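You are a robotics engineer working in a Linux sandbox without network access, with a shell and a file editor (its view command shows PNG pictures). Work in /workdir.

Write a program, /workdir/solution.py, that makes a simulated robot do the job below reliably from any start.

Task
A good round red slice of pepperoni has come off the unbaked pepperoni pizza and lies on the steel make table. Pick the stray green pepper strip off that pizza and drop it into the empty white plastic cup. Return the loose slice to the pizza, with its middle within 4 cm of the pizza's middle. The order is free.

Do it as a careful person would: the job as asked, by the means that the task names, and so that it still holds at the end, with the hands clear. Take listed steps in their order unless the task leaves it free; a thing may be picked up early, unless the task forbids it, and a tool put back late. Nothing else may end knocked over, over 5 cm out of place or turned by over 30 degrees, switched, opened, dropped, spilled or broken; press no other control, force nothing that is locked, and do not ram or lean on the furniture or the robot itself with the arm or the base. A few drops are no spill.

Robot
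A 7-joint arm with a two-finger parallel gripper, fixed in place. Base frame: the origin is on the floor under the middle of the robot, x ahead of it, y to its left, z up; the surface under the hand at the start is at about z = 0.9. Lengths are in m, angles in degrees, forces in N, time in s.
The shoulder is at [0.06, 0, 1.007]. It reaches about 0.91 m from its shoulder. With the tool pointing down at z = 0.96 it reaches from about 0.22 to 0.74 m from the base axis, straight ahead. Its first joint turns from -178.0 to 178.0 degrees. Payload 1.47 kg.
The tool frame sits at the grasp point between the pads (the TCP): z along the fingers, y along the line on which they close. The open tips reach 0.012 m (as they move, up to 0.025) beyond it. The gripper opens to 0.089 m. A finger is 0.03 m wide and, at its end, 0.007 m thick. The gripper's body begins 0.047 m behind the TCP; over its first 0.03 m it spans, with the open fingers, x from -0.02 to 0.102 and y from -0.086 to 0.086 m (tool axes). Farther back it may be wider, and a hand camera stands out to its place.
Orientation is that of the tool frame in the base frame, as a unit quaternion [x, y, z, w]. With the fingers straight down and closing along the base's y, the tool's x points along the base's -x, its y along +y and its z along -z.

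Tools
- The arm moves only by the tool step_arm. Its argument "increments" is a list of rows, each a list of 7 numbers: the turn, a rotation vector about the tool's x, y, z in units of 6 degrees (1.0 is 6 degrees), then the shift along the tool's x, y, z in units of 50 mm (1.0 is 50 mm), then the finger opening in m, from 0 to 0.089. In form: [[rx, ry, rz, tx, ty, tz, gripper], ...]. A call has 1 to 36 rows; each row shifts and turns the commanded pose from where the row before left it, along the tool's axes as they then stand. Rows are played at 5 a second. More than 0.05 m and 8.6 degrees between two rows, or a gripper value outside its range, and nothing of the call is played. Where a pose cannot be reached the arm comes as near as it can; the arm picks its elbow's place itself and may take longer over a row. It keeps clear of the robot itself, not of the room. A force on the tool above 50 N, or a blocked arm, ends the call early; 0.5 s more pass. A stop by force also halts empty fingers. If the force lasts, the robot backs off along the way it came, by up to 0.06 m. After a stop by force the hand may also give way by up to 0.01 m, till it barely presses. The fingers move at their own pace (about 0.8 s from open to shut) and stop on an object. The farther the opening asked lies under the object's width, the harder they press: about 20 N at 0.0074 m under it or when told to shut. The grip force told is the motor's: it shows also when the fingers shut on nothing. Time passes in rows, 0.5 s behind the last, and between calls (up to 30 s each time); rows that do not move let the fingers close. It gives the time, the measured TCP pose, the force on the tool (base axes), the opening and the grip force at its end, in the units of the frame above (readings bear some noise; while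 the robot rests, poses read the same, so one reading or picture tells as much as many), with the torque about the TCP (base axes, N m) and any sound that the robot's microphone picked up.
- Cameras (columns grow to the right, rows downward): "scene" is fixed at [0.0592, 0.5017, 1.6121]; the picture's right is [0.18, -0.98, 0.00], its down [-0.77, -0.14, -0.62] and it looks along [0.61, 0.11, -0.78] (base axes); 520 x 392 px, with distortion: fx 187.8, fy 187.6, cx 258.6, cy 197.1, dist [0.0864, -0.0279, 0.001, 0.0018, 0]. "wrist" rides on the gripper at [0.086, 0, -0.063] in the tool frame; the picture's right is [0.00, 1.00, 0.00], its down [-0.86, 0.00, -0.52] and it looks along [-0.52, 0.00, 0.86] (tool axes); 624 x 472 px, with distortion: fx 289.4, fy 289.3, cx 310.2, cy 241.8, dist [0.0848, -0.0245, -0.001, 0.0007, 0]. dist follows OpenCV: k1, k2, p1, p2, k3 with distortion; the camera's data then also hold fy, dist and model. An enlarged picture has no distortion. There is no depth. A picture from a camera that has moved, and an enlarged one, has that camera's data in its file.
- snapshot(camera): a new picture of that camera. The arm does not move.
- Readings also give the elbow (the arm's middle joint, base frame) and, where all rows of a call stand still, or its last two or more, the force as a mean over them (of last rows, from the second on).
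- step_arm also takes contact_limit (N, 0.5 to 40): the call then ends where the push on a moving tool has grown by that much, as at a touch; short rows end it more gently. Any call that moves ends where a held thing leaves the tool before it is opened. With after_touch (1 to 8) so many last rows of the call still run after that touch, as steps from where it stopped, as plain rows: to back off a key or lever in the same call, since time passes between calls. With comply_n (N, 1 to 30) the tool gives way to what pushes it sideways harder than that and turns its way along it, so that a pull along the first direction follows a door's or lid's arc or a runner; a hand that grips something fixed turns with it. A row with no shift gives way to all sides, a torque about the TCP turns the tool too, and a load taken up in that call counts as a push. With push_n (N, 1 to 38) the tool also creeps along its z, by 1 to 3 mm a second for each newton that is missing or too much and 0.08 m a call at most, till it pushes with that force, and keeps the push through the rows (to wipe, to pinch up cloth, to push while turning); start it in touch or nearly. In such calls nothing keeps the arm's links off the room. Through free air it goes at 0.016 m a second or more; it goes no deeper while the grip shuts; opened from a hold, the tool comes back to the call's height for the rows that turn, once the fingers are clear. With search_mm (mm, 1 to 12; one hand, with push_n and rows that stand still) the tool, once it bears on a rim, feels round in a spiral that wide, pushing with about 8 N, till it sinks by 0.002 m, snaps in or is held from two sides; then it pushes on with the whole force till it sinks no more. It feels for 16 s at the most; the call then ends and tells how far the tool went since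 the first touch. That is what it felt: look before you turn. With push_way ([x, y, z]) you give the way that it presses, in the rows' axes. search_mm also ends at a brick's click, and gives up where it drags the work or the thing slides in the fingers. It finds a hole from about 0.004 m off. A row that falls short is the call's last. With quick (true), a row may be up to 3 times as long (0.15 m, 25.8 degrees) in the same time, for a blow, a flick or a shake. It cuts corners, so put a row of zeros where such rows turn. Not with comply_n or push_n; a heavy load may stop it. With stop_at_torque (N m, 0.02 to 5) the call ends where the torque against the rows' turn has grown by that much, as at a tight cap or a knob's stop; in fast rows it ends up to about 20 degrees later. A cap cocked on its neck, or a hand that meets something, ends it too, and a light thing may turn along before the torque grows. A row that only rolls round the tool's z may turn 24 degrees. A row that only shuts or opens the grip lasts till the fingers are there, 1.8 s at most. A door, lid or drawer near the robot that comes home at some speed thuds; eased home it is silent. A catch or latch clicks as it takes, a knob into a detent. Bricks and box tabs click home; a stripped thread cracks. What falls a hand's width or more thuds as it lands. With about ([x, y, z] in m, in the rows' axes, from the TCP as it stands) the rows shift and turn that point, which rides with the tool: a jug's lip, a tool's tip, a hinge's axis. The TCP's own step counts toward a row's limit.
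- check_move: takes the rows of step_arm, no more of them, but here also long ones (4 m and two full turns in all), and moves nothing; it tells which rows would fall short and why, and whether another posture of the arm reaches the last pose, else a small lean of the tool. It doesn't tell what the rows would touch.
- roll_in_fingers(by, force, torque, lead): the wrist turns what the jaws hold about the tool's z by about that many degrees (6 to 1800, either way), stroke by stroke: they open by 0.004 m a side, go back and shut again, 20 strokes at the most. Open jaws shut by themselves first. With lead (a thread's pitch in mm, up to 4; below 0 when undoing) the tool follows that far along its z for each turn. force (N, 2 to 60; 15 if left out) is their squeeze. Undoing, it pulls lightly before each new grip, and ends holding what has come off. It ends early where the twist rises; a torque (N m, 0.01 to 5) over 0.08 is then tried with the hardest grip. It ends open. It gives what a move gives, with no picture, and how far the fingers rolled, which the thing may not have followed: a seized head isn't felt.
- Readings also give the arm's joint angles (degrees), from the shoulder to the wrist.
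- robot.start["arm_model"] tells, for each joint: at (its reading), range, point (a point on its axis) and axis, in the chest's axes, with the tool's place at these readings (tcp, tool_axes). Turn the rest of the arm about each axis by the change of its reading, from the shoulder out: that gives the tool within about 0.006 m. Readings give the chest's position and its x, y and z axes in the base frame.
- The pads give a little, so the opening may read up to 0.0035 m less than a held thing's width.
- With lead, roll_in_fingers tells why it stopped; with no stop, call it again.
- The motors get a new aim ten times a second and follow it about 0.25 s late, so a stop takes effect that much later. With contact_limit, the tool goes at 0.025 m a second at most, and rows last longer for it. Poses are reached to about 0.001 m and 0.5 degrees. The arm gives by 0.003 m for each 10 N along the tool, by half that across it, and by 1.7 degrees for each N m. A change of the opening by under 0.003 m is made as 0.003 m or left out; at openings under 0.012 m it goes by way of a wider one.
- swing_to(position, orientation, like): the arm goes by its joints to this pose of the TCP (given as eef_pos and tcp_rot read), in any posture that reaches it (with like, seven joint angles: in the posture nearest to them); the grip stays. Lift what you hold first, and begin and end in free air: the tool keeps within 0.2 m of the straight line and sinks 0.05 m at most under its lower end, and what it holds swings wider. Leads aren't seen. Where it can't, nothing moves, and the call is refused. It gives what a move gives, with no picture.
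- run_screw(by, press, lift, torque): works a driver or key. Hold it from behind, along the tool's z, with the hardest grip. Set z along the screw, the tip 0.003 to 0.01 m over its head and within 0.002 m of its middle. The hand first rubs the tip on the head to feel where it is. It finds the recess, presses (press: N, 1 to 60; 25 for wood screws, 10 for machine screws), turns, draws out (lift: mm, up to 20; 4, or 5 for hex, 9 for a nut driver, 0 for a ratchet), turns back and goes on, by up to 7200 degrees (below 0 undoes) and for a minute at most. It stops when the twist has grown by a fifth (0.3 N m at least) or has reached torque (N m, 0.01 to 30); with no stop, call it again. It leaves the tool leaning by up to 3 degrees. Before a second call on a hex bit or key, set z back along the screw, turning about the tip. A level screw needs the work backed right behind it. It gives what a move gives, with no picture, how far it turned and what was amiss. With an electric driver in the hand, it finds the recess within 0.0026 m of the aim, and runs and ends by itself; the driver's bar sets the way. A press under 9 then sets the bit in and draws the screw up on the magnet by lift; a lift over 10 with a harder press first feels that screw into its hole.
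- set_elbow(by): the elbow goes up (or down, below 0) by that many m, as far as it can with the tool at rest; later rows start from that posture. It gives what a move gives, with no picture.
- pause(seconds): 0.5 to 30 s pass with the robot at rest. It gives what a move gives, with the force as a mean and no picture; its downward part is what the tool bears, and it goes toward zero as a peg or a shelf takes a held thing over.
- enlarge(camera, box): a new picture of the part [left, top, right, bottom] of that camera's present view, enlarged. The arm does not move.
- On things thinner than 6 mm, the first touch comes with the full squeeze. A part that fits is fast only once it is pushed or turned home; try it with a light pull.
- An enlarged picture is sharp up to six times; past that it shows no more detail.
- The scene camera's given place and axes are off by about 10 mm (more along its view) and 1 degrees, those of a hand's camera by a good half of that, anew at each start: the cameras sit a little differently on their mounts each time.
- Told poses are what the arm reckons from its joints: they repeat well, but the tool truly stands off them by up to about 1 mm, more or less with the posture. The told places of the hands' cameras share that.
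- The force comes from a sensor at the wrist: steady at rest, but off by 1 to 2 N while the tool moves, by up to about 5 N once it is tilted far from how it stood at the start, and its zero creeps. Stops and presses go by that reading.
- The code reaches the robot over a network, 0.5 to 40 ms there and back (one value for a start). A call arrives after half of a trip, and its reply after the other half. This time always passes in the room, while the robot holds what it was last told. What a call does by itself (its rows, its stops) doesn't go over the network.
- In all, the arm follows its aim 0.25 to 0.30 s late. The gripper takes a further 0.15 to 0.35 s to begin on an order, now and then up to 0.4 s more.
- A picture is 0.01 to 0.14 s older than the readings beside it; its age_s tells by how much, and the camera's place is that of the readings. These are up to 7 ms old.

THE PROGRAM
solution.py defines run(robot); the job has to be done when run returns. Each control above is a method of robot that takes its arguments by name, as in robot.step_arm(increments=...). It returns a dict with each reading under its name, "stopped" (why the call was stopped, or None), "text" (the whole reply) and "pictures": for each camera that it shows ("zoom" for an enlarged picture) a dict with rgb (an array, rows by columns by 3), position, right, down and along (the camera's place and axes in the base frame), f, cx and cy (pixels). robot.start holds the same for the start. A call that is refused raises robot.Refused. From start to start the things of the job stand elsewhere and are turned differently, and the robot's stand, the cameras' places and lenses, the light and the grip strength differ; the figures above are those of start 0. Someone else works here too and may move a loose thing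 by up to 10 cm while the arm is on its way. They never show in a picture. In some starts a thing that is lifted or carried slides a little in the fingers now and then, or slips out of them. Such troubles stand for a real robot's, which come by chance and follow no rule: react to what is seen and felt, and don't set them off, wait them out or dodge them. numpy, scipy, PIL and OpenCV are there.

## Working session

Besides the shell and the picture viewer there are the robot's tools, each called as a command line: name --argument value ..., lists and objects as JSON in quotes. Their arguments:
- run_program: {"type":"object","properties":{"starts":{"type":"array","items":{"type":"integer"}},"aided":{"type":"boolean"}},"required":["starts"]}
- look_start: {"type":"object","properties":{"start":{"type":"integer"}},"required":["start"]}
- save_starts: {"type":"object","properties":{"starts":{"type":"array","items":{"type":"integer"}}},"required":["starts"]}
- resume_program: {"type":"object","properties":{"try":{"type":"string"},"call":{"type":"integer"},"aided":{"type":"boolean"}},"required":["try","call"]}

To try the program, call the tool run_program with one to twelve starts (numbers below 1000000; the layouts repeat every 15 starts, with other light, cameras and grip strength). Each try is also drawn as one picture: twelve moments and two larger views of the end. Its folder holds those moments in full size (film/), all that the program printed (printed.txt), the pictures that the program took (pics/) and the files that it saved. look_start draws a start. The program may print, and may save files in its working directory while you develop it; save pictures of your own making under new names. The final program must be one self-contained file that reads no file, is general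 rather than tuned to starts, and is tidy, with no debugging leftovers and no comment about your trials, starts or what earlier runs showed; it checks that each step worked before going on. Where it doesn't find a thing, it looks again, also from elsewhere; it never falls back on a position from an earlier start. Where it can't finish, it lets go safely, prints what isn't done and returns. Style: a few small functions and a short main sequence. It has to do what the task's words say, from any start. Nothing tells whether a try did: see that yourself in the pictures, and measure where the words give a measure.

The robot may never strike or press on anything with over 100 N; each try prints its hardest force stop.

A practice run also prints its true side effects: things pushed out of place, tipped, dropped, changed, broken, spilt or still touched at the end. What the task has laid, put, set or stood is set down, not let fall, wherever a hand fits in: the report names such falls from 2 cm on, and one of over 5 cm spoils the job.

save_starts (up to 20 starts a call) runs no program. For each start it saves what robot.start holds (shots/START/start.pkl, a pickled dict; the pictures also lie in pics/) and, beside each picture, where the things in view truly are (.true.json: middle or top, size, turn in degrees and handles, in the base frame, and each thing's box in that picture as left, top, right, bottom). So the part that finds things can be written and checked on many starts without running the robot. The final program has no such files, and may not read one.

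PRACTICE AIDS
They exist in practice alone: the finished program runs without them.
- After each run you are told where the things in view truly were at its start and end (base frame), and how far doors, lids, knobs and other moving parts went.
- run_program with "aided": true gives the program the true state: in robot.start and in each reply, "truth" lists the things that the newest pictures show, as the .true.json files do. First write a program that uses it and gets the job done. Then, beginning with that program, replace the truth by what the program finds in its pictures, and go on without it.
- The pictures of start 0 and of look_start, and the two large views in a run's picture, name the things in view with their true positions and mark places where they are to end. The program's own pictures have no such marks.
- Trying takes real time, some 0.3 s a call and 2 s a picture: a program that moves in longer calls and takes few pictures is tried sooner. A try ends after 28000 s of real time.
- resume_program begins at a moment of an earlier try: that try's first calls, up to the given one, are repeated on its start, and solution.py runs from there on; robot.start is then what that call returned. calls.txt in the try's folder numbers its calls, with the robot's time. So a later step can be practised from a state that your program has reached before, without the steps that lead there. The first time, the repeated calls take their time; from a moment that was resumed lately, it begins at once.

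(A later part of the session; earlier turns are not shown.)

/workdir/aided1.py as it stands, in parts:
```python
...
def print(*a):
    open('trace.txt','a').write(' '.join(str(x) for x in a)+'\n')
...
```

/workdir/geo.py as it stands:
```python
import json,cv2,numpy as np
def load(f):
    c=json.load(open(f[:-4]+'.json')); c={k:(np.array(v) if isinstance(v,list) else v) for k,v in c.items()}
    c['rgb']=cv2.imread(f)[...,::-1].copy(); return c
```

View /workdir/sheet.png

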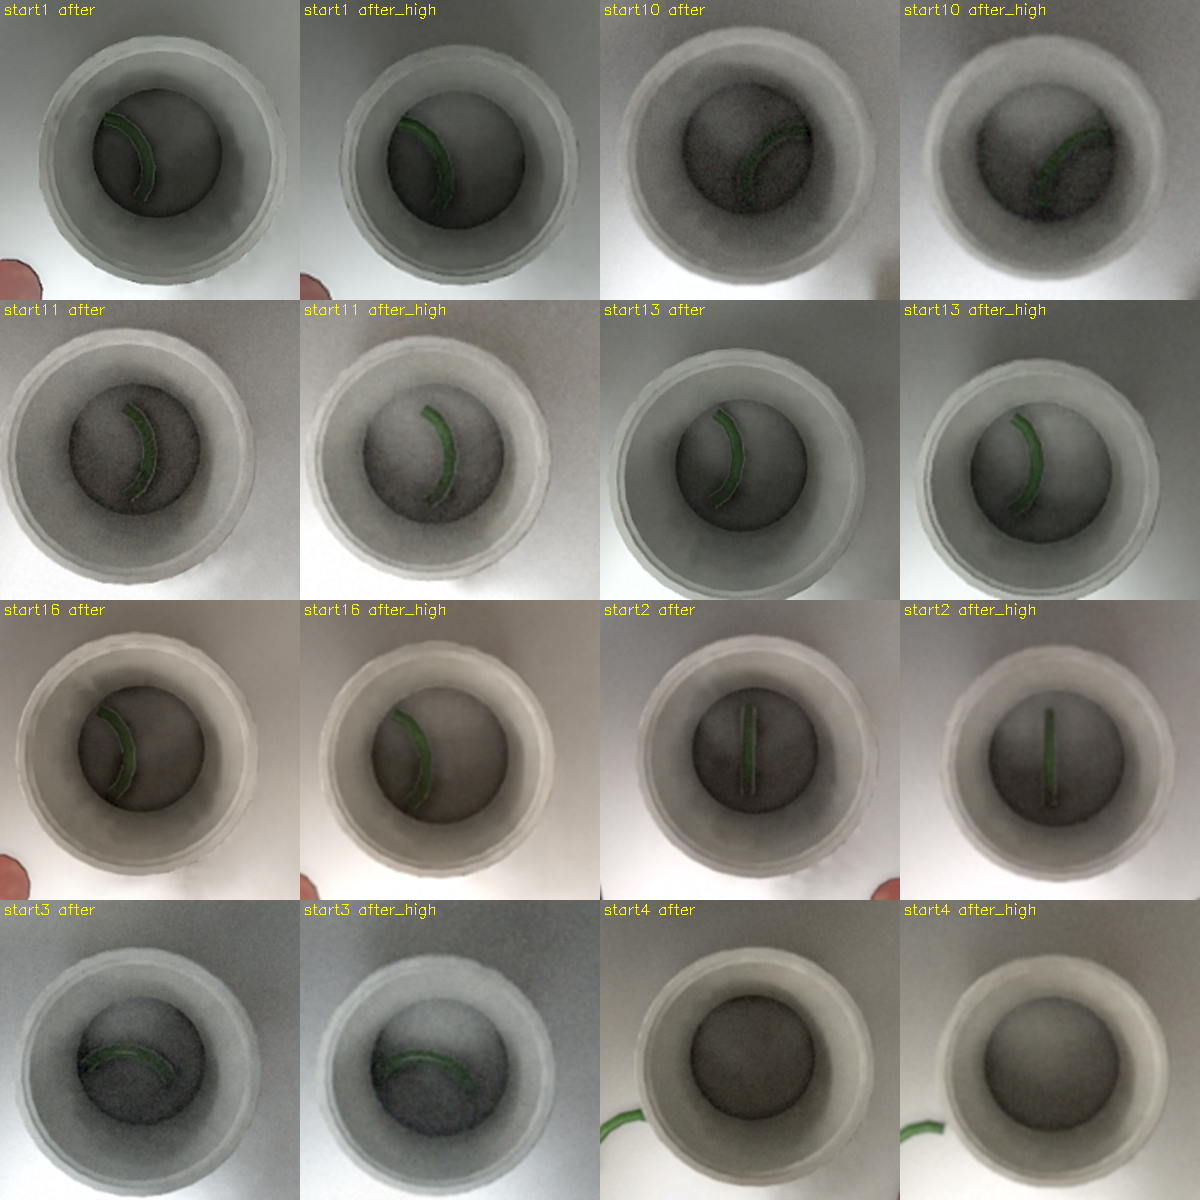

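```bash
cd /workdir; cat > see.py <<'E'
import cv2
import numpy as np
from scipy.spatial.transform import Rotation as Rot

TABLE_Z = 0.9
PIZZA_R, PIZZA_TOP = 0.143, TABLE_Z + 0.015
CUP_R, CUP_TOP = 0.05, TABLE_Z + 0.09
SLICE_R = 0.022
OPEN = 0.089

def tip_reach(gap):
    return float(np.interp(gap, [0.02, 0.03, 0.04, 0.05, 0.06, 0.07, 0.089],
                           [0.0254, 0.025, 0.0243, 0.0231, 0.0214, 0.0192, 0.0125]))

def lens(cam):
    return np.array([[cam["f"], 0, cam["cx"]], [0, cam["fy"], cam["cy"]], [0, 0, 1]]), np.array(cam["dist"], float)

def axes(cam):
    return np.array([cam["right"], cam["down"], cam["along"]], float)

def project(cam, points):
    x, y, depth = np.moveaxis((points - cam["position"]) @ axes(cam).T, -1, 0)
    x, y = x / np.maximum(depth, 1e-3), y / np.maximum(depth, 1e-3)
    k1, k2, p1, p2, _ = cam["dist"]
    r2 = x * x + y * y
    bend = 1 + k1 * r2 + k2 * r2 * r2
    u = cam["cx"] + cam["f"] * (x * bend + 2 * p1 * x * y + p2 * (r2 + 2 * x * x))
    v = cam["cy"] + cam["fy"] * (y * bend + 2 * p2 * x * y + p1 * (r2 + 2 * y * y))
    return np.where(r2 < 3, u, -9), v

def log_colour(rgb):
    return np.log(cv2.GaussianBlur(rgb.astype(np.float32), (0, 0), 0.8) + 8)

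def colour_cast(cam):
    logs = log_colour(cam["rgb"]).reshape(-1, 3)
    tints = (logs - logs[:, 1:2])[(logs[:, 1] > 4) & (logs[:, 1] < 5.4)]
    cast = np.zeros(3, np.float32)
    for spread in (0.3, 0.15, 0.08):
        near = np.abs(tints - cast).max(axis=1) < spread
        if near.any():
            cast = np.median(tints[near], axis=0)
    return cast
E
cat > data.py <<'E'
import json,glob,pickle,numpy as np
from geo import load
N={'green pepper strip':'strip','pepperoni slice':'slice','cheese cup':'cup','unbaked pepperoni pizza':'pizza'}
def tr(L): return {N[t['name']]:t for t in L if t['name'] in N}
def starts():
    for d in sorted(glob.glob('shots/*'),key=lambda s:int(s[6:])):
        s=pickle.load(open(d+'/start.pkl','rb')); T={}
        for c in ('scene','wrist'): T.update(tr(json.load(open(f'{d}/pics/000_{c}.true.json'))['things']))
        yield int(d[6:]),s,T
def runs(pat='00[34]'):
    for d in sorted(glob.glob(f'runs/{pat}_*')):
        L=json.load(open(d+'/log.json')); F=sorted(glob.glob(d+'/pics/*.png'))
        w0=load(F[1]); out=[]
        for l,f in zip(L,F[2:]):
            if l['cam']=='wrist': out.append((l,load(f),tr(l['truth'])))
        yield d[5:],w0,out
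E
cat > t1.py <<'E'
from see import *; from data import *
np.set_printoptions(precision=2,suppress=True,linewidth=200)
def col(cam,cast,p):
    u,v=project(cam,np.array(p,float)); L=log_colour(cam['rgb'])-cast
    if not(0<u<L.shape[1]-1 and 0<v<L.shape[0]-1): return None
    l=L[int(v),int(u)]; return np.array([l[0]-l[1],l[2]-l[1],l[1]])
for name,w0,pics in runs():
    cast=colour_cast(w0); D={l['tag']:(l,c,T) for l,c,T in pics}
    l,c,T=D['pizza']; pz=np.array(T['pizza']['centre']);
    ring=lambda r:np.median([x for x in (col(c,cast,pz+[r*np.cos(a),r*np.sin(a),0.005]) for a in np.arange(0,6.28,0.2)) if x is not None],axis=0)
    l2,c2,T2=D['slice_hover']; l3,c3,T3=D['slice_low']
    g=c['rgb'].mean(2)
    print(name,'cast',cast[[0,2]],colour_cast(D['cup'][1])[[0,2]],'cheese',ring(0.11),'crust',ring(0.133),'slice',col(c2,cast,T2['slice']['centre']),col(c3,cast,T3['slice']['centre']),'finger',np.median(g[380:400,120:135]),np.median(g[380:400,490:505]))
# fingertip crops
ims=[]
for name,w0,pics in runs():
    c=pics[0][1]['rgb'][...,::-1]; ims.append(np.hstack([c[285:365,115:215],c[285:365,405:505]]))
ims.append(ims[0]*0)
cv2.imwrite('sheet.png',cv2.resize(np.vstack([np.hstack(ims[i:i+3]) for i in range(0,12,3)]),None,fx=2,fy=2,interpolation=cv2.INTER_NEAREST))
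E
python3 t1.py
```

```text
003_start0 cast [ 0.05 -0.06] [ 0.05 -0.05] cheese [ 0.1  -0.33  4.77] crust [ 0.07 -0.19  4.93] slice [ 1.16 -0.16  3.37] [ 0.8  -0.04  3.1 ] finger 8.333333333333334 12.333333333333334
004_start1 cast [-0.03 -0.07] [-0.04 -0.06] cheese [ 0.09 -0.3   4.87] crust [ 0.06 -0.17  4.99] slice [ 1.07 -0.23  3.29] [ 0.88 -0.14  3.17] finger 15.333333333333334 13.666666666666666
004_start10 cast [ 0.01 -0.04] [ 0.   -0.04] cheese [ 0.1  -0.32  4.95] crust [ 0.06 -0.17  5.14] slice [ 1.17 -0.27  3.21] [ 0.85 -0.1   2.99] finger 12.333333333333334 18.333333333333332
004_start11 cast [ 0.02 -0.06] [ 0.02 -0.05] cheese [ 0.11 -0.33  5.02] crust [ 0.07 -0.17  5.13] slice [ 0.86 -0.11  3.22] [ 0.56 -0.05  3.  ] finger 15.333333333333334 19.0
004_start13 cast [-0.02 -0.08] [-0.02 -0.08] cheese [ 0.1  -0.32  4.86] crust [ 0.06 -0.17  5.1 ] slice [ 1.06 -0.19  3.23] [ 0.87 -0.16  3.09] finger 15.0 16.0
004_start16 cast [ 0.1  -0.12] [ 0.09 -0.12] cheese [ 0.08 -0.31  5.07] crust [ 0.04 -0.16  5.13] slice [ 1.05 -0.21  3.37] [ 0.81 -0.09  3.33] finger 13.333333333333334 18.0
004_start2 cast [ 0.06 -0.06] [ 0.06 -0.06] cheese [ 0.08 -0.29  5.06] crust [ 0.05 -0.16  5.18] slice [ 1.13 -0.19  3.44] [ 0.82 -0.13  3.18] finger 23.333333333333332 19.0
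004_start3 cast [-0.02 -0.03] [-0.03 -0.03] cheese [ 0.09 -0.3   5.11] crust [ 0.06 -0.16  5.29] slice [ 1.22 -0.22  3.46] [ 1.06 -0.16  3.62] finger 19.0 115.66666666666667
004_start4 cast [ 0.04 -0.13] [ 0.04 -0.12] cheese [ 0.1  -0.34  4.85] crust [ 0.08 -0.18  4.9 ] slice [ 1.02 -0.22  3.24] [ 0.9  -0.05  2.93] finger 24.5 12.333333333333334
004_start6 cast [ 0.02 -0.07] [ 0.02 -0.07] cheese [ 0.11 -0.34  4.86] crust [ 0.06 -0.18  5.02] slice [ 0.94 -0.32  3.58] [ 0.74 -0.22  3.17] finger 10.666666666666666 15.0
004_start7 cast [ 0.   -0.08] [ 0.02 -0.08] cheese [ 0.11 -0.3   4.99] crust [ 0.07 -0.17  5.13] slice [ 0.71 -0.04  3.88] [ 0.55 -0.1   3.51] finger 15.333333333333334 15.333333333333334
```

View /workdir/sheet.png

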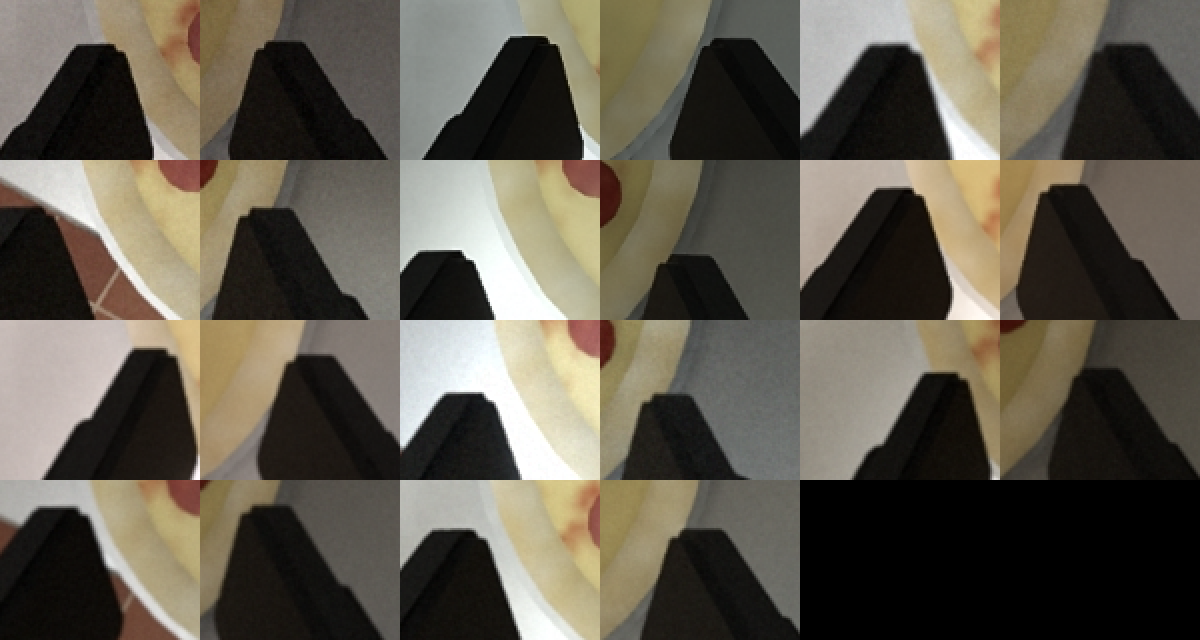

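```bash
cd /workdir; cat >> see.py <<'E'

TIP = np.array([0.015, 0.0475, 0.0125])

def mount_error(cam, pos, rot):
    """How far the hand camera is off its told place (tool axes), from the open fingertips."""
    dark = cv2.GaussianBlur(cam["rgb"], (0, 0), 1).max(axis=2) < 45
    dark = cv2.morphologyEx(dark.astype(np.uint8), cv2.MORPH_OPEN, np.ones((7, 7), np.uint8))
    labels = cv2.connectedComponents(dark)[1]
    across, offsets = [], []
    for side in (-1, 1):
        tip = pos + rot.apply(TIP * [1, side, 1])
        u, v = (int(c) for c in project(cam, tip))
        finger = np.zeros_like(labels)
        finger[v - 45:v + 70, u - 65:u + 65] = labels[v - 45:v + 70, u - 65:u + 65]
        finger = finger == max(np.bincount(finger.ravel(), minlength=2)[1:].argmax() + 1, 1)
        top = finger.any(axis=1).argmax()
        columns = np.flatnonzero(finger[top + 4])
        if top <= v - 45 or not 15 < len(columns) < 45:
            return None
        ray = np.append(cv2.undistortPoints(np.float32([[[columns.mean(), top]]]), *lens(cam)), 1) @ axes(cam)
        across.append(np.eye(3) - np.outer(ray, ray) / (ray @ ray))
        offsets.append(across[-1] @ (tip - cam["position"]))
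    error = np.linalg.solve(sum(across), sum(offsets))
    misfit = np.linalg.norm(across[0] @ error - offsets[0])
    return rot.inv().apply(error) if misfit < 0.003 and np.linalg.norm(error) < 0.03 else None


class Plan:
    """A picture redrawn as a square map of the level plane at height z."""

    def __init__(self, cam, centre, half, z):
        self.res = max(0.001, half / 250)
        steps = np.arange(-half, half, self.res)
        self.xy = np.stack(np.meshgrid(centre[0] + steps, centre[1] + steps, indexing="ij"), axis=-1)
        u, v = project(cam, np.dstack([self.xy, np.full(self.xy.shape[:2], z)]))
        rows, columns = cam["rgb"].shape[:2]
        logs = cv2.remap(log_colour(cam["rgb"]) - cam["cast"], u.astype(np.float32), v.astype(np.float32),
                         cv2.INTER_LINEAR, borderMode=cv2.BORDER_REPLICATE)
        self.inside = (u >= 0) & (u < columns - 1) & (v >= 0) & (v < rows - 1)
        r, self.light, b = np.moveaxis(logs, -1, 0)
        r, b = r - self.light, b - self.light
        self.lit = self.inside & (logs.max(axis=2) > 3.85)
        self.red = self.inside & (r + 0.6 * b > 0.2) & (self.lit | (r > 0.35))
        self.green = self.inside & (r < -0.17) & (b < -0.15)
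        self.dough = self.lit & (b < -0.09) & (r > -0.06) & (r < 0.6) & ~self.red
        self.grey = self.lit & (np.abs(r) < 0.15) & (np.abs(b) < 0.15)

    def offsets(self, radius):
        n = int(radius / self.res) + 1
        steps = np.arange(-n, n + 1) * self.res
        return steps[:, None] + 1j * steps

    def share(self, mask, inner, outer):
        """For every place, the mean of mask over a ring around it."""
        radius = np.abs(self.offsets(outer))
        ring = np.float32((radius >= inner) & (radius <= outer))
        return cv2.filter2D(np.float32(mask), -1, ring / ring.sum(), borderType=cv2.BORDER_CONSTANT)

    def distance(self, point):
        return np.linalg.norm(self.xy - point[:2], axis=-1)

    def peak(self, score, least):
        best = np.unravel_index(score.argmax(), score.shape)
        global LAST; LAST=score[best]
        if score[best] < least:
            return None
        return self.xy[(score > score[best] - 0.01) & (self.distance(self.xy[best]) < 0.01)].mean(axis=0)


def find_pizza(cam, near, span):
    plan = Plan(cam, near, span + PIZZA_R + 0.03, PIZZA_TOP)
    food = plan.dough | plan.red
    sign = np.float32(food) - (plan.lit & ~food)
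    score = plan.share(sign, PIZZA_R - 0.025, PIZZA_R) - plan.share(sign, PIZZA_R, PIZZA_R + 0.025)
    seen, red, dough = (plan.share(m, 0, 0.12) for m in (plan.lit, plan.red, plan.dough))
    topped = (red > 0.1 * seen) & (dough > 0.4 * seen) & (red + dough > 0.85 * seen) & (seen > 0.4)
    return plan.peak(score * topped * (plan.distance(near) < span), 0.4)


def find_cup(cam, near, span):
    plan = Plan(cam, near, span + CUP_R + 0.02, CUP_TOP)
    light = cv2.GaussianBlur(plan.light, (0, 0), 1)
    slope = np.gradient(light, axis=0) + 1j * np.gradient(light, axis=1)
    edges = slope ** 2 / (np.abs(slope) ** 2 + (8 * plan.res) ** 2) * plan.inside
    offsets = plan.offsets(CUP_R + 0.006)
    ring = np.exp(-((np.abs(offsets) - CUP_R + 0.001) / 0.002) ** 2)
    ring = ring / ring.sum() * np.exp(2j * np.angle(offsets))
    score = sum(cv2.filter2D(np.float32(part(edges)), -1, np.float32(part(ring))) for part in (np.real, np.imag))
    coloured = plan.share(plan.lit & ~plan.grey, 0, CUP_R - 0.004)
    white = plan.share(plan.grey, CUP_R - 0.006, CUP_R - 0.001)
    return plan.peak(score * (coloured < 0.15) * (white > 0.5) * (plan.distance(near) < span), 0.25)


def find_slice(cam, near, span, z=TABLE_Z + 0.003):
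    plan = Plan(cam, near, span + 0.05, z)
    score = plan.share(np.float32(plan.red) - (plan.lit & ~plan.red), 0, SLICE_R)
    on_steel = plan.share(plan.red | plan.dough, SLICE_R + 0.01, SLICE_R + 0.025) < 0.2
    return plan.peak(score * on_steel * (plan.distance(near) < span), 0.5)


def find_strip(cam, near, span, z):
    plan = Plan(cam, near, span + 0.04, z)
    count, labels = cv2.connectedComponents(cv2.morphologyEx(np.uint8(plan.green), cv2.MORPH_OPEN, np.ones((3, 3), np.uint8)))
    found = []
    for label in range(1, count):
        centre, size, angle = cv2.minAreaRect(np.float32(plan.xy[labels == label]))
        if 0.035 < max(size) < 0.075 and min(size) < 0.03 and np.linalg.norm(np.array(centre) - near[:2]) < span:
            found.append((np.array(centre), angle + 90 * (size[1] > size[0]), size))
    return min(found, key=lambda f: np.linalg.norm(f[0] - near[:2]), default=None)
E
cat > t2.py <<'E'
import see,sys
from see import *; from data import *
np.set_printoptions(precision=1,suppress=True,linewidth=220)
def e(p,t): return '   --   ' if p is None else '%3.0f,%3.0f'%tuple((p-np.array(t['centre'][:2]))*1000)
def sc(): return '(%.2f)'%see.LAST
print('starts: pizza, slice, cup per camera')
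for s,d,T in starts():
    o=[]
    for c in ('scene','wrist'):
        cam=d['pictures'][c]; cam['cast']=colour_cast(cam); n=np.array([0.3,0.1])
        o+=['|',e(find_pizza(cam,n,0.65),T['pizza'])+sc(),e(find_slice(cam,n,0.65),T['slice'])+sc(),e(find_cup(cam,n,0.65),T['cup'])+sc()]
    print(s,*o)
for name,w0,pics in runs():
    cast=colour_cast(w0); E=[]
    for l,c,T in pics:
        c['cast']=cast
        if l['gap']>0.088: E.append(mount_error(c,np.array(l['pos']),Rot.from_quat(l['rot'])))
    G=np.array([x for x in E if x is not None]); err=np.median(G,axis=0)
    o=[]
    for l,c,T in pics:
        c['position']=c['position']+Rot.from_quat(l['rot']).apply(err); t=l['tag']; n=np.array(l['pos'][:2])
        if t in('pizza','slice_over'): o.append(t[:7]+':'+e(find_pizza(c,n,0.15),T['pizza'])+sc())
        if t in('cup','cup_hover','cup_after_high'): o.append(t[:7]+':'+e(find_cup(c,n,0.15),T['cup'])+sc())
        if t in('slice_hover','slice_low'): o.append(t[6:]+':'+e(find_slice(c,n,0.15),T['slice'])+sc())
        if t in('strip_hover','strip_low'):
            f=find_strip(c,n,0.15,0.919); o.append('st:'+(e(f[0],T['strip'])+' %.0f'%((f[1]+51+90)%180-90) if f else '--'))
    print(name[4:],len(G),len(E),err*1000,np.abs(G-err).max()*1000//0.1/10,*o)
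E
time python3 t2.py
```

```text
starts: pizza, slice, cup per camera
0 |   0,-10(1.66)   9,-17(1.00)  19, -9(0.66) |  -2,-11(1.12)  -0, -7(1.00)   2, -4(0.75)
1 |  -2,-13(1.85)  -5,-19(1.00)  -0,-16(0.81) |  -2,  3(1.83)  -2,  4(1.00)   7,  5(0.75)
2 |   6, 20(1.37)   6, 20(1.00)  11, 14(0.73) |   3,  2(1.02)   1,  6(1.00) -21,-347(0.41)
3 |   0, -0(1.71)   2, -4(1.00)   8, -6(0.76) |    --   (0.37)   2, -3(1.00)   9,  1(0.74)
4 |  14, -4(1.63)   7, -0(1.00)  11, -2(0.86) |   1, -4(1.36)   3,  5(1.00)   6,  9(0.65)
5 | -23,-11(1.68) -31, -4(0.94) -31, -9(0.87) |  -1, -0(1.32)  -3,  4(1.00)   4,  4(0.83)
6 |  -5, 11(1.64)  -9, 24(0.97)  -7, 21(0.74) |    --   (0.40) -12, -9(1.00) -98,-389(0.37)
7 |  12, 29(1.04)   6, 25(1.00)  15, 22(0.80) |  -4,-11(1.20)  -1, -6(1.00)   3, -7(0.76)
8 |   2, 12(1.38)   1, 19(1.00)  -1, 22(0.76) |  -4, -2(0.91)   1, -5(1.00)  14, -1(0.68)
9 |   9, -9(1.69)   3,-18(1.00)  22,-21(0.61) |   1,  4(1.69)   5,  1(1.00)  16,  7(0.72)
10 |   9,  3(1.76)  15,  8(1.00)  18,  9(0.69) |   9,-845(0.55)  -8,  2(1.00)  44,177(0.45)
11 |   5, -3(1.59)   5, -1(1.00)  11, -3(0.85) |    --   (0.36)  -9, -9(1.00)  -5, -7(0.83)
12 |   3,  1(1.84)   4, -8(1.00)  13,-13(0.67) |   6, -2(0.85)   7,  2(1.00)  16, -2(0.73)
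13 |  -2, -2(1.79)  -1,  1(0.73)   1,  7(0.86) |   7, -2(0.91)   5, -3(1.00) 214,-68(0.58)
14 |  -5, 11(1.86)  -4,  8(0.95)   0,  9(0.81) |  -2, -8(1.79)  -4, -1(1.00)   3, -4(0.83)
15 |  -2, 13(1.72)  -3,  1(1.00)   8,  9(0.74) |  14,  3(1.42)  21, -3(1.00)  42,  4(0.56)
16 |  -7,-20(1.43)  -4,-30(1.00)  85,168(0.57) |  -9,-10(0.72)  -8, -3(1.00)  -6, -5(0.47)
17 |  13,  4(1.79)   7,  4(0.98)  10,  6(0.83) |  -1,  1(1.86) -11,  0(0.98)   1, -3(0.85)
18 | 111,-546(0.48)  16, 38(1.00) -396,-416(0.62) |   0, -5(1.05)   0, -1(0.99) 144,-105(0.61)
19 |  16, -0(1.19)  13, -0(1.00)  13, -1(0.81) |   1, -4(1.65)  -6,  3(1.00)  -0,  4(0.85)
start0 6 6 [-1.2  1.4  2.3] 0.6 pizza: -2,  2(1.52) cup:  2,  5(0.86) st: -2,  1 -1 st: -3,  1 -0 cup_hov: -0, -3(0.51) cup_hov: -1, -3(0.51) hover:  0, -2(0.96) low: -2, -3(0.89) slice_o:  9,-14(0.57)
start1 7 7 [-4.1 -4.7  3.4] 0.8 pizza: -1,  2(1.45) cup: -3,  0(0.87) st: -1,  1 -1 st: -1,  1 -1 cup_hov: -0, -3(0.49) cup_aft:  3,  1(0.85) hover:  1, -0(0.94) low: -1,  0(0.86) slice_o: -7,  2(0.59)
start10 6 7 [-6.8 -1.5  8.5] 5.2 pizza:  2,  3(1.45) cup:  4,  2(0.88) st: -3,  0 -0 st: -4,  1 -0 cup_hov: -2, -1(0.56) cup_aft:  5,  3(0.89) hover: -1, -2(0.94) low: -2, -4(0.83) slice_o:  4,-21(0.50)
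start11 6 7 [-6.7  8.  10. ] 1.2 pizza:  7,  3(1.30) cup:  2, -1(0.86) st: -3,  0 -1 st: -3,  1 -0 cup_hov:  3,  4(0.50) cup_aft:  5,  2(0.86) hover:  3, -4(0.88) low:  5, -5(0.79) slice_o:   --   (0.33)
start13 6 7 [-1.8  6.1 13. ] 1.4 pizza:  4,  1(1.49) cup:  3,  2(0.89) st: -1,  1 -1 st: -2,  2 -1 cup_hov:  3,  5(0.51) cup_aft:  3,  2(0.88) hover: -2,  1(0.93) low: -2, -1(0.89) slice_o:  4,-10(0.53)
start16 7 7 [-1.7  4.1 -0.9] 1.2 pizza:  3,  0(1.38) cup:  3,  4(0.88) st: -3,  3 -0 st: -4,  4 -0 cup_hov: -0, -2(0.52) cup_aft:  3,  1(0.87) hover: -3,  3(0.94) low: -4,  3(0.85) slice_o:-15,  2(0.57)
start2 7 7 [-0.2 -5.1 -1.8] 1.2 pizza:  2, -0(1.36) cup:  3,  3(0.85) st: -1,  1 -1 st: -2,  1 -1 cup_hov:  2,  3(0.52) cup_aft:  4,  2(0.86) hover: -0,  1(0.96) low: -1, -1(0.88) slice_o:  2,-12(0.60)
start3 6 7 [1.  6.1 6.9] 1.4 pizza:  4,  1(1.40) cup:  4,  3(0.88) st: -3,  1 -1 st: -4,  2 -1 cup_hov:  1,  5(0.51) cup_aft:  4,  2(0.88) hover: -3,  1(0.95) low: -4, -0(0.88) slice_o: -9,-10(0.54)
start4 7 7 [ 3.7 -3.9 -0.6] 0.8 pizza:  2,  2(1.57) cup:  4,  2(0.88) st: -2, -0 -1 st: -3,  1 -0 cup_hov: -0, -0(0.86) cup_aft:  4,  2(0.89) hover:  1, -2(0.94) low:  0, -5(0.87) slice_o: 13,-11(0.64)
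start6 5 7 [-6.3  6.2  3.9] 0.9 pizza:  2,  6(1.37) cup:  4,  4(0.84) st: -2,  2 -1 st: -3,  3 -1 cup_hov:  2, -2(0.52) cup_aft:  4,  5(0.89) hover: -2, -1(0.95) low: -4, -3(0.86) slice_o:  9,-11(0.60)
start7 7 7 [-6.5  4.1 10. ] 0.7 pizza:  3,  1(1.44) cup:  2,  2(0.88) st: -2,  2 -1 st: -3,  3 -1 cup_hov:  2, -4(0.54) cup_aft:  4,  1(0.87) hover:  1,  1(0.86) low:  1,  2(0.84) slice_o: -2, 11(0.50)
real	0m17.973s
user	0m16.752s
sys	0m1.672s
```

```bash
cd /workdir; cat > t3.py <<'E'
import see
from see import *; from data import *
np.set_printoptions(precision=1,suppress=True,linewidth=220)
R=list(runs())
for tip in ([0.015,0.0475,0.0125],[0.012,0.0475,0.0125],[0.011,0.0475,0.0125],[0.012,0.0468,0.0125],[0.012,0.0482,0.0125]):
    see.TIP=np.array(tip); A={};ER=[]
    for name,w0,pics in R:
        cast=colour_cast(w0)
        E=[mount_error(c,np.array(l['pos']),Rot.from_quat(l['rot'])) for l,c,T in pics if l['gap']>0.088]
        err=np.median([x for x in E if x is not None],axis=0); ER.append(err)
        for l,c,T in pics:
            r=Rot.from_quat(l['rot']); c=dict(c,cast=cast,position=c['position']+r.apply(err)); t=l['tag']; n=np.array(l['pos'][:2])
            if t in('cup','cup_hover'): p,q=find_cup(c,n,0.1),T['cup']
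            elif t in('slice_hover','slice_low'): p,q=find_slice(c,n,0.05),T['slice']
            elif t in('strip_low',): p,q=find_strip(c,n,0.05,0.918)[0],T['strip']
            else: continue
            A.setdefault(t,[]).append(r.inv().apply([*(p-q['centre'][:2]),0])[:2]*1000)
    print(tip,np.mean(ER,0)*1000,*[f'{k} {np.mean(v,0)}±{np.std(v,0)}' for k,v in A.items()])
for name,w0,pics in R:
    o=[]
    for l,c,T in pics:
        if l['tag'] in('cup','cup_after','cup_after_high'):
            c=dict(c,cast=colour_cast(w0)); n=find_cup(c,np.array(l['pos'][:2]),0.1)
            L=log_colour(c['rgb']); st=np.arange(-0.045,0.045,0.001); xy=np.stack(np.meshgrid(st,st),-1)
            u,v=project(c,np.dstack([xy+n,np.full(xy.shape[:2],0.908)]))
            m=cv2.remap(L,np.float32(u),np.float32(v),1); g=cv2.GaussianBlur(m[...,1]-(m[...,0]+m[...,2])/2,(0,0),1.5)[np.linalg.norm(xy,axis=-1)<0.042]
            o.append('%s %.3f'%(l['tag'],np.percentile(g,98)-np.median(g)))
    print(name,*o)
E
python3 t3.py
```

```text
[0.015, 0.0475, 0.0125] [-2.8  1.9  5. ] cup [ 2.8 -0.7]±[2.  1.5] strip_low [ 2.5 -1. ]±[0.9 0.6] cup_hover [0.8 0.8]±[2.5 2.1] slice_hover [1.7 0.4]±[1.6 1.2] slice_low [3.6 0.2]±[1.8 1. ]
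[0.012, 0.0475, 0.0125] [-5.8  1.9  5. ] cup [ 0.2 -0.3]±[1.5 1.3] strip_low [-0.6 -1. ]±[1.  0.6] cup_hover [-1.5  0.8]±[2.3 2.2] slice_hover [-1.3  0.4]±[1.6 1.3] slice_low [0.6 0.3]±[1.7 1.1]
[0.011, 0.0475, 0.0125] [-6.8  1.9  5. ] cup [-0.6 -0.1]±[1.5 1.3] strip_low [-1.6 -1. ]±[0.9 0.6] cup_hover [-2.7  1.2]±[2.1 1.8] slice_hover [-2.3  0.3]±[1.6 1.2] slice_low [-0.4  0.2]±[1.8 1.1]
[0.012, 0.0468, 0.0125] [-6.8  1.9  6. ] cup [-0.6  0.3]±[1.4 1.2] strip_low [-0.7 -1. ]±[1.  0.6] cup_hover [-2.2  1. ]±[1.9 1.8] slice_hover [-1.9  0.4]±[1.6 1.1] slice_low [0.6 0.1]±[1.8 1.1]
[0.012, 0.0482, 0.0125] [-4.8  1.9  3.9] cup [ 0.7 -0.5]±[2.2 1.6] strip_low [-0.4 -1. ]±[1.  0.6] cup_hover [-1.8  1.3]±[2.1 2.1] slice_hover [-0.9  0.4]±[1.6 1.1] slice_low [0.6 0.2]±[1.7 1.1]
003_start0 cup 0.032 cup_after 0.219
004_start1 cup 0.012 cup_after 0.276 cup_after_high 0.321
004_start10 cup 0.028 cup_after 0.211 cup_after_high 0.240
004_start11 cup 0.027 cup_after 0.288 cup_after_high 0.340
004_start13 cup 0.015 cup_after 0.340 cup_after_high 0.356
004_start16 cup 0.013 cup_after 0.260 cup_after_high 0.290
004_start2 cup 0.014 cup_after 0.233 cup_after_high 0.253
004_start3 cup 0.021 cup_after 0.238 cup_after_high 0.248
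004_start4 cup 0.017 cup_after 0.020 cup_after_high 0.018
004_start6 cup 0.023 cup_after 0.228 cup_after_high 0.273
004_start7 cup 0.016 cup_after 0.279 cup_after_high 0.308
```

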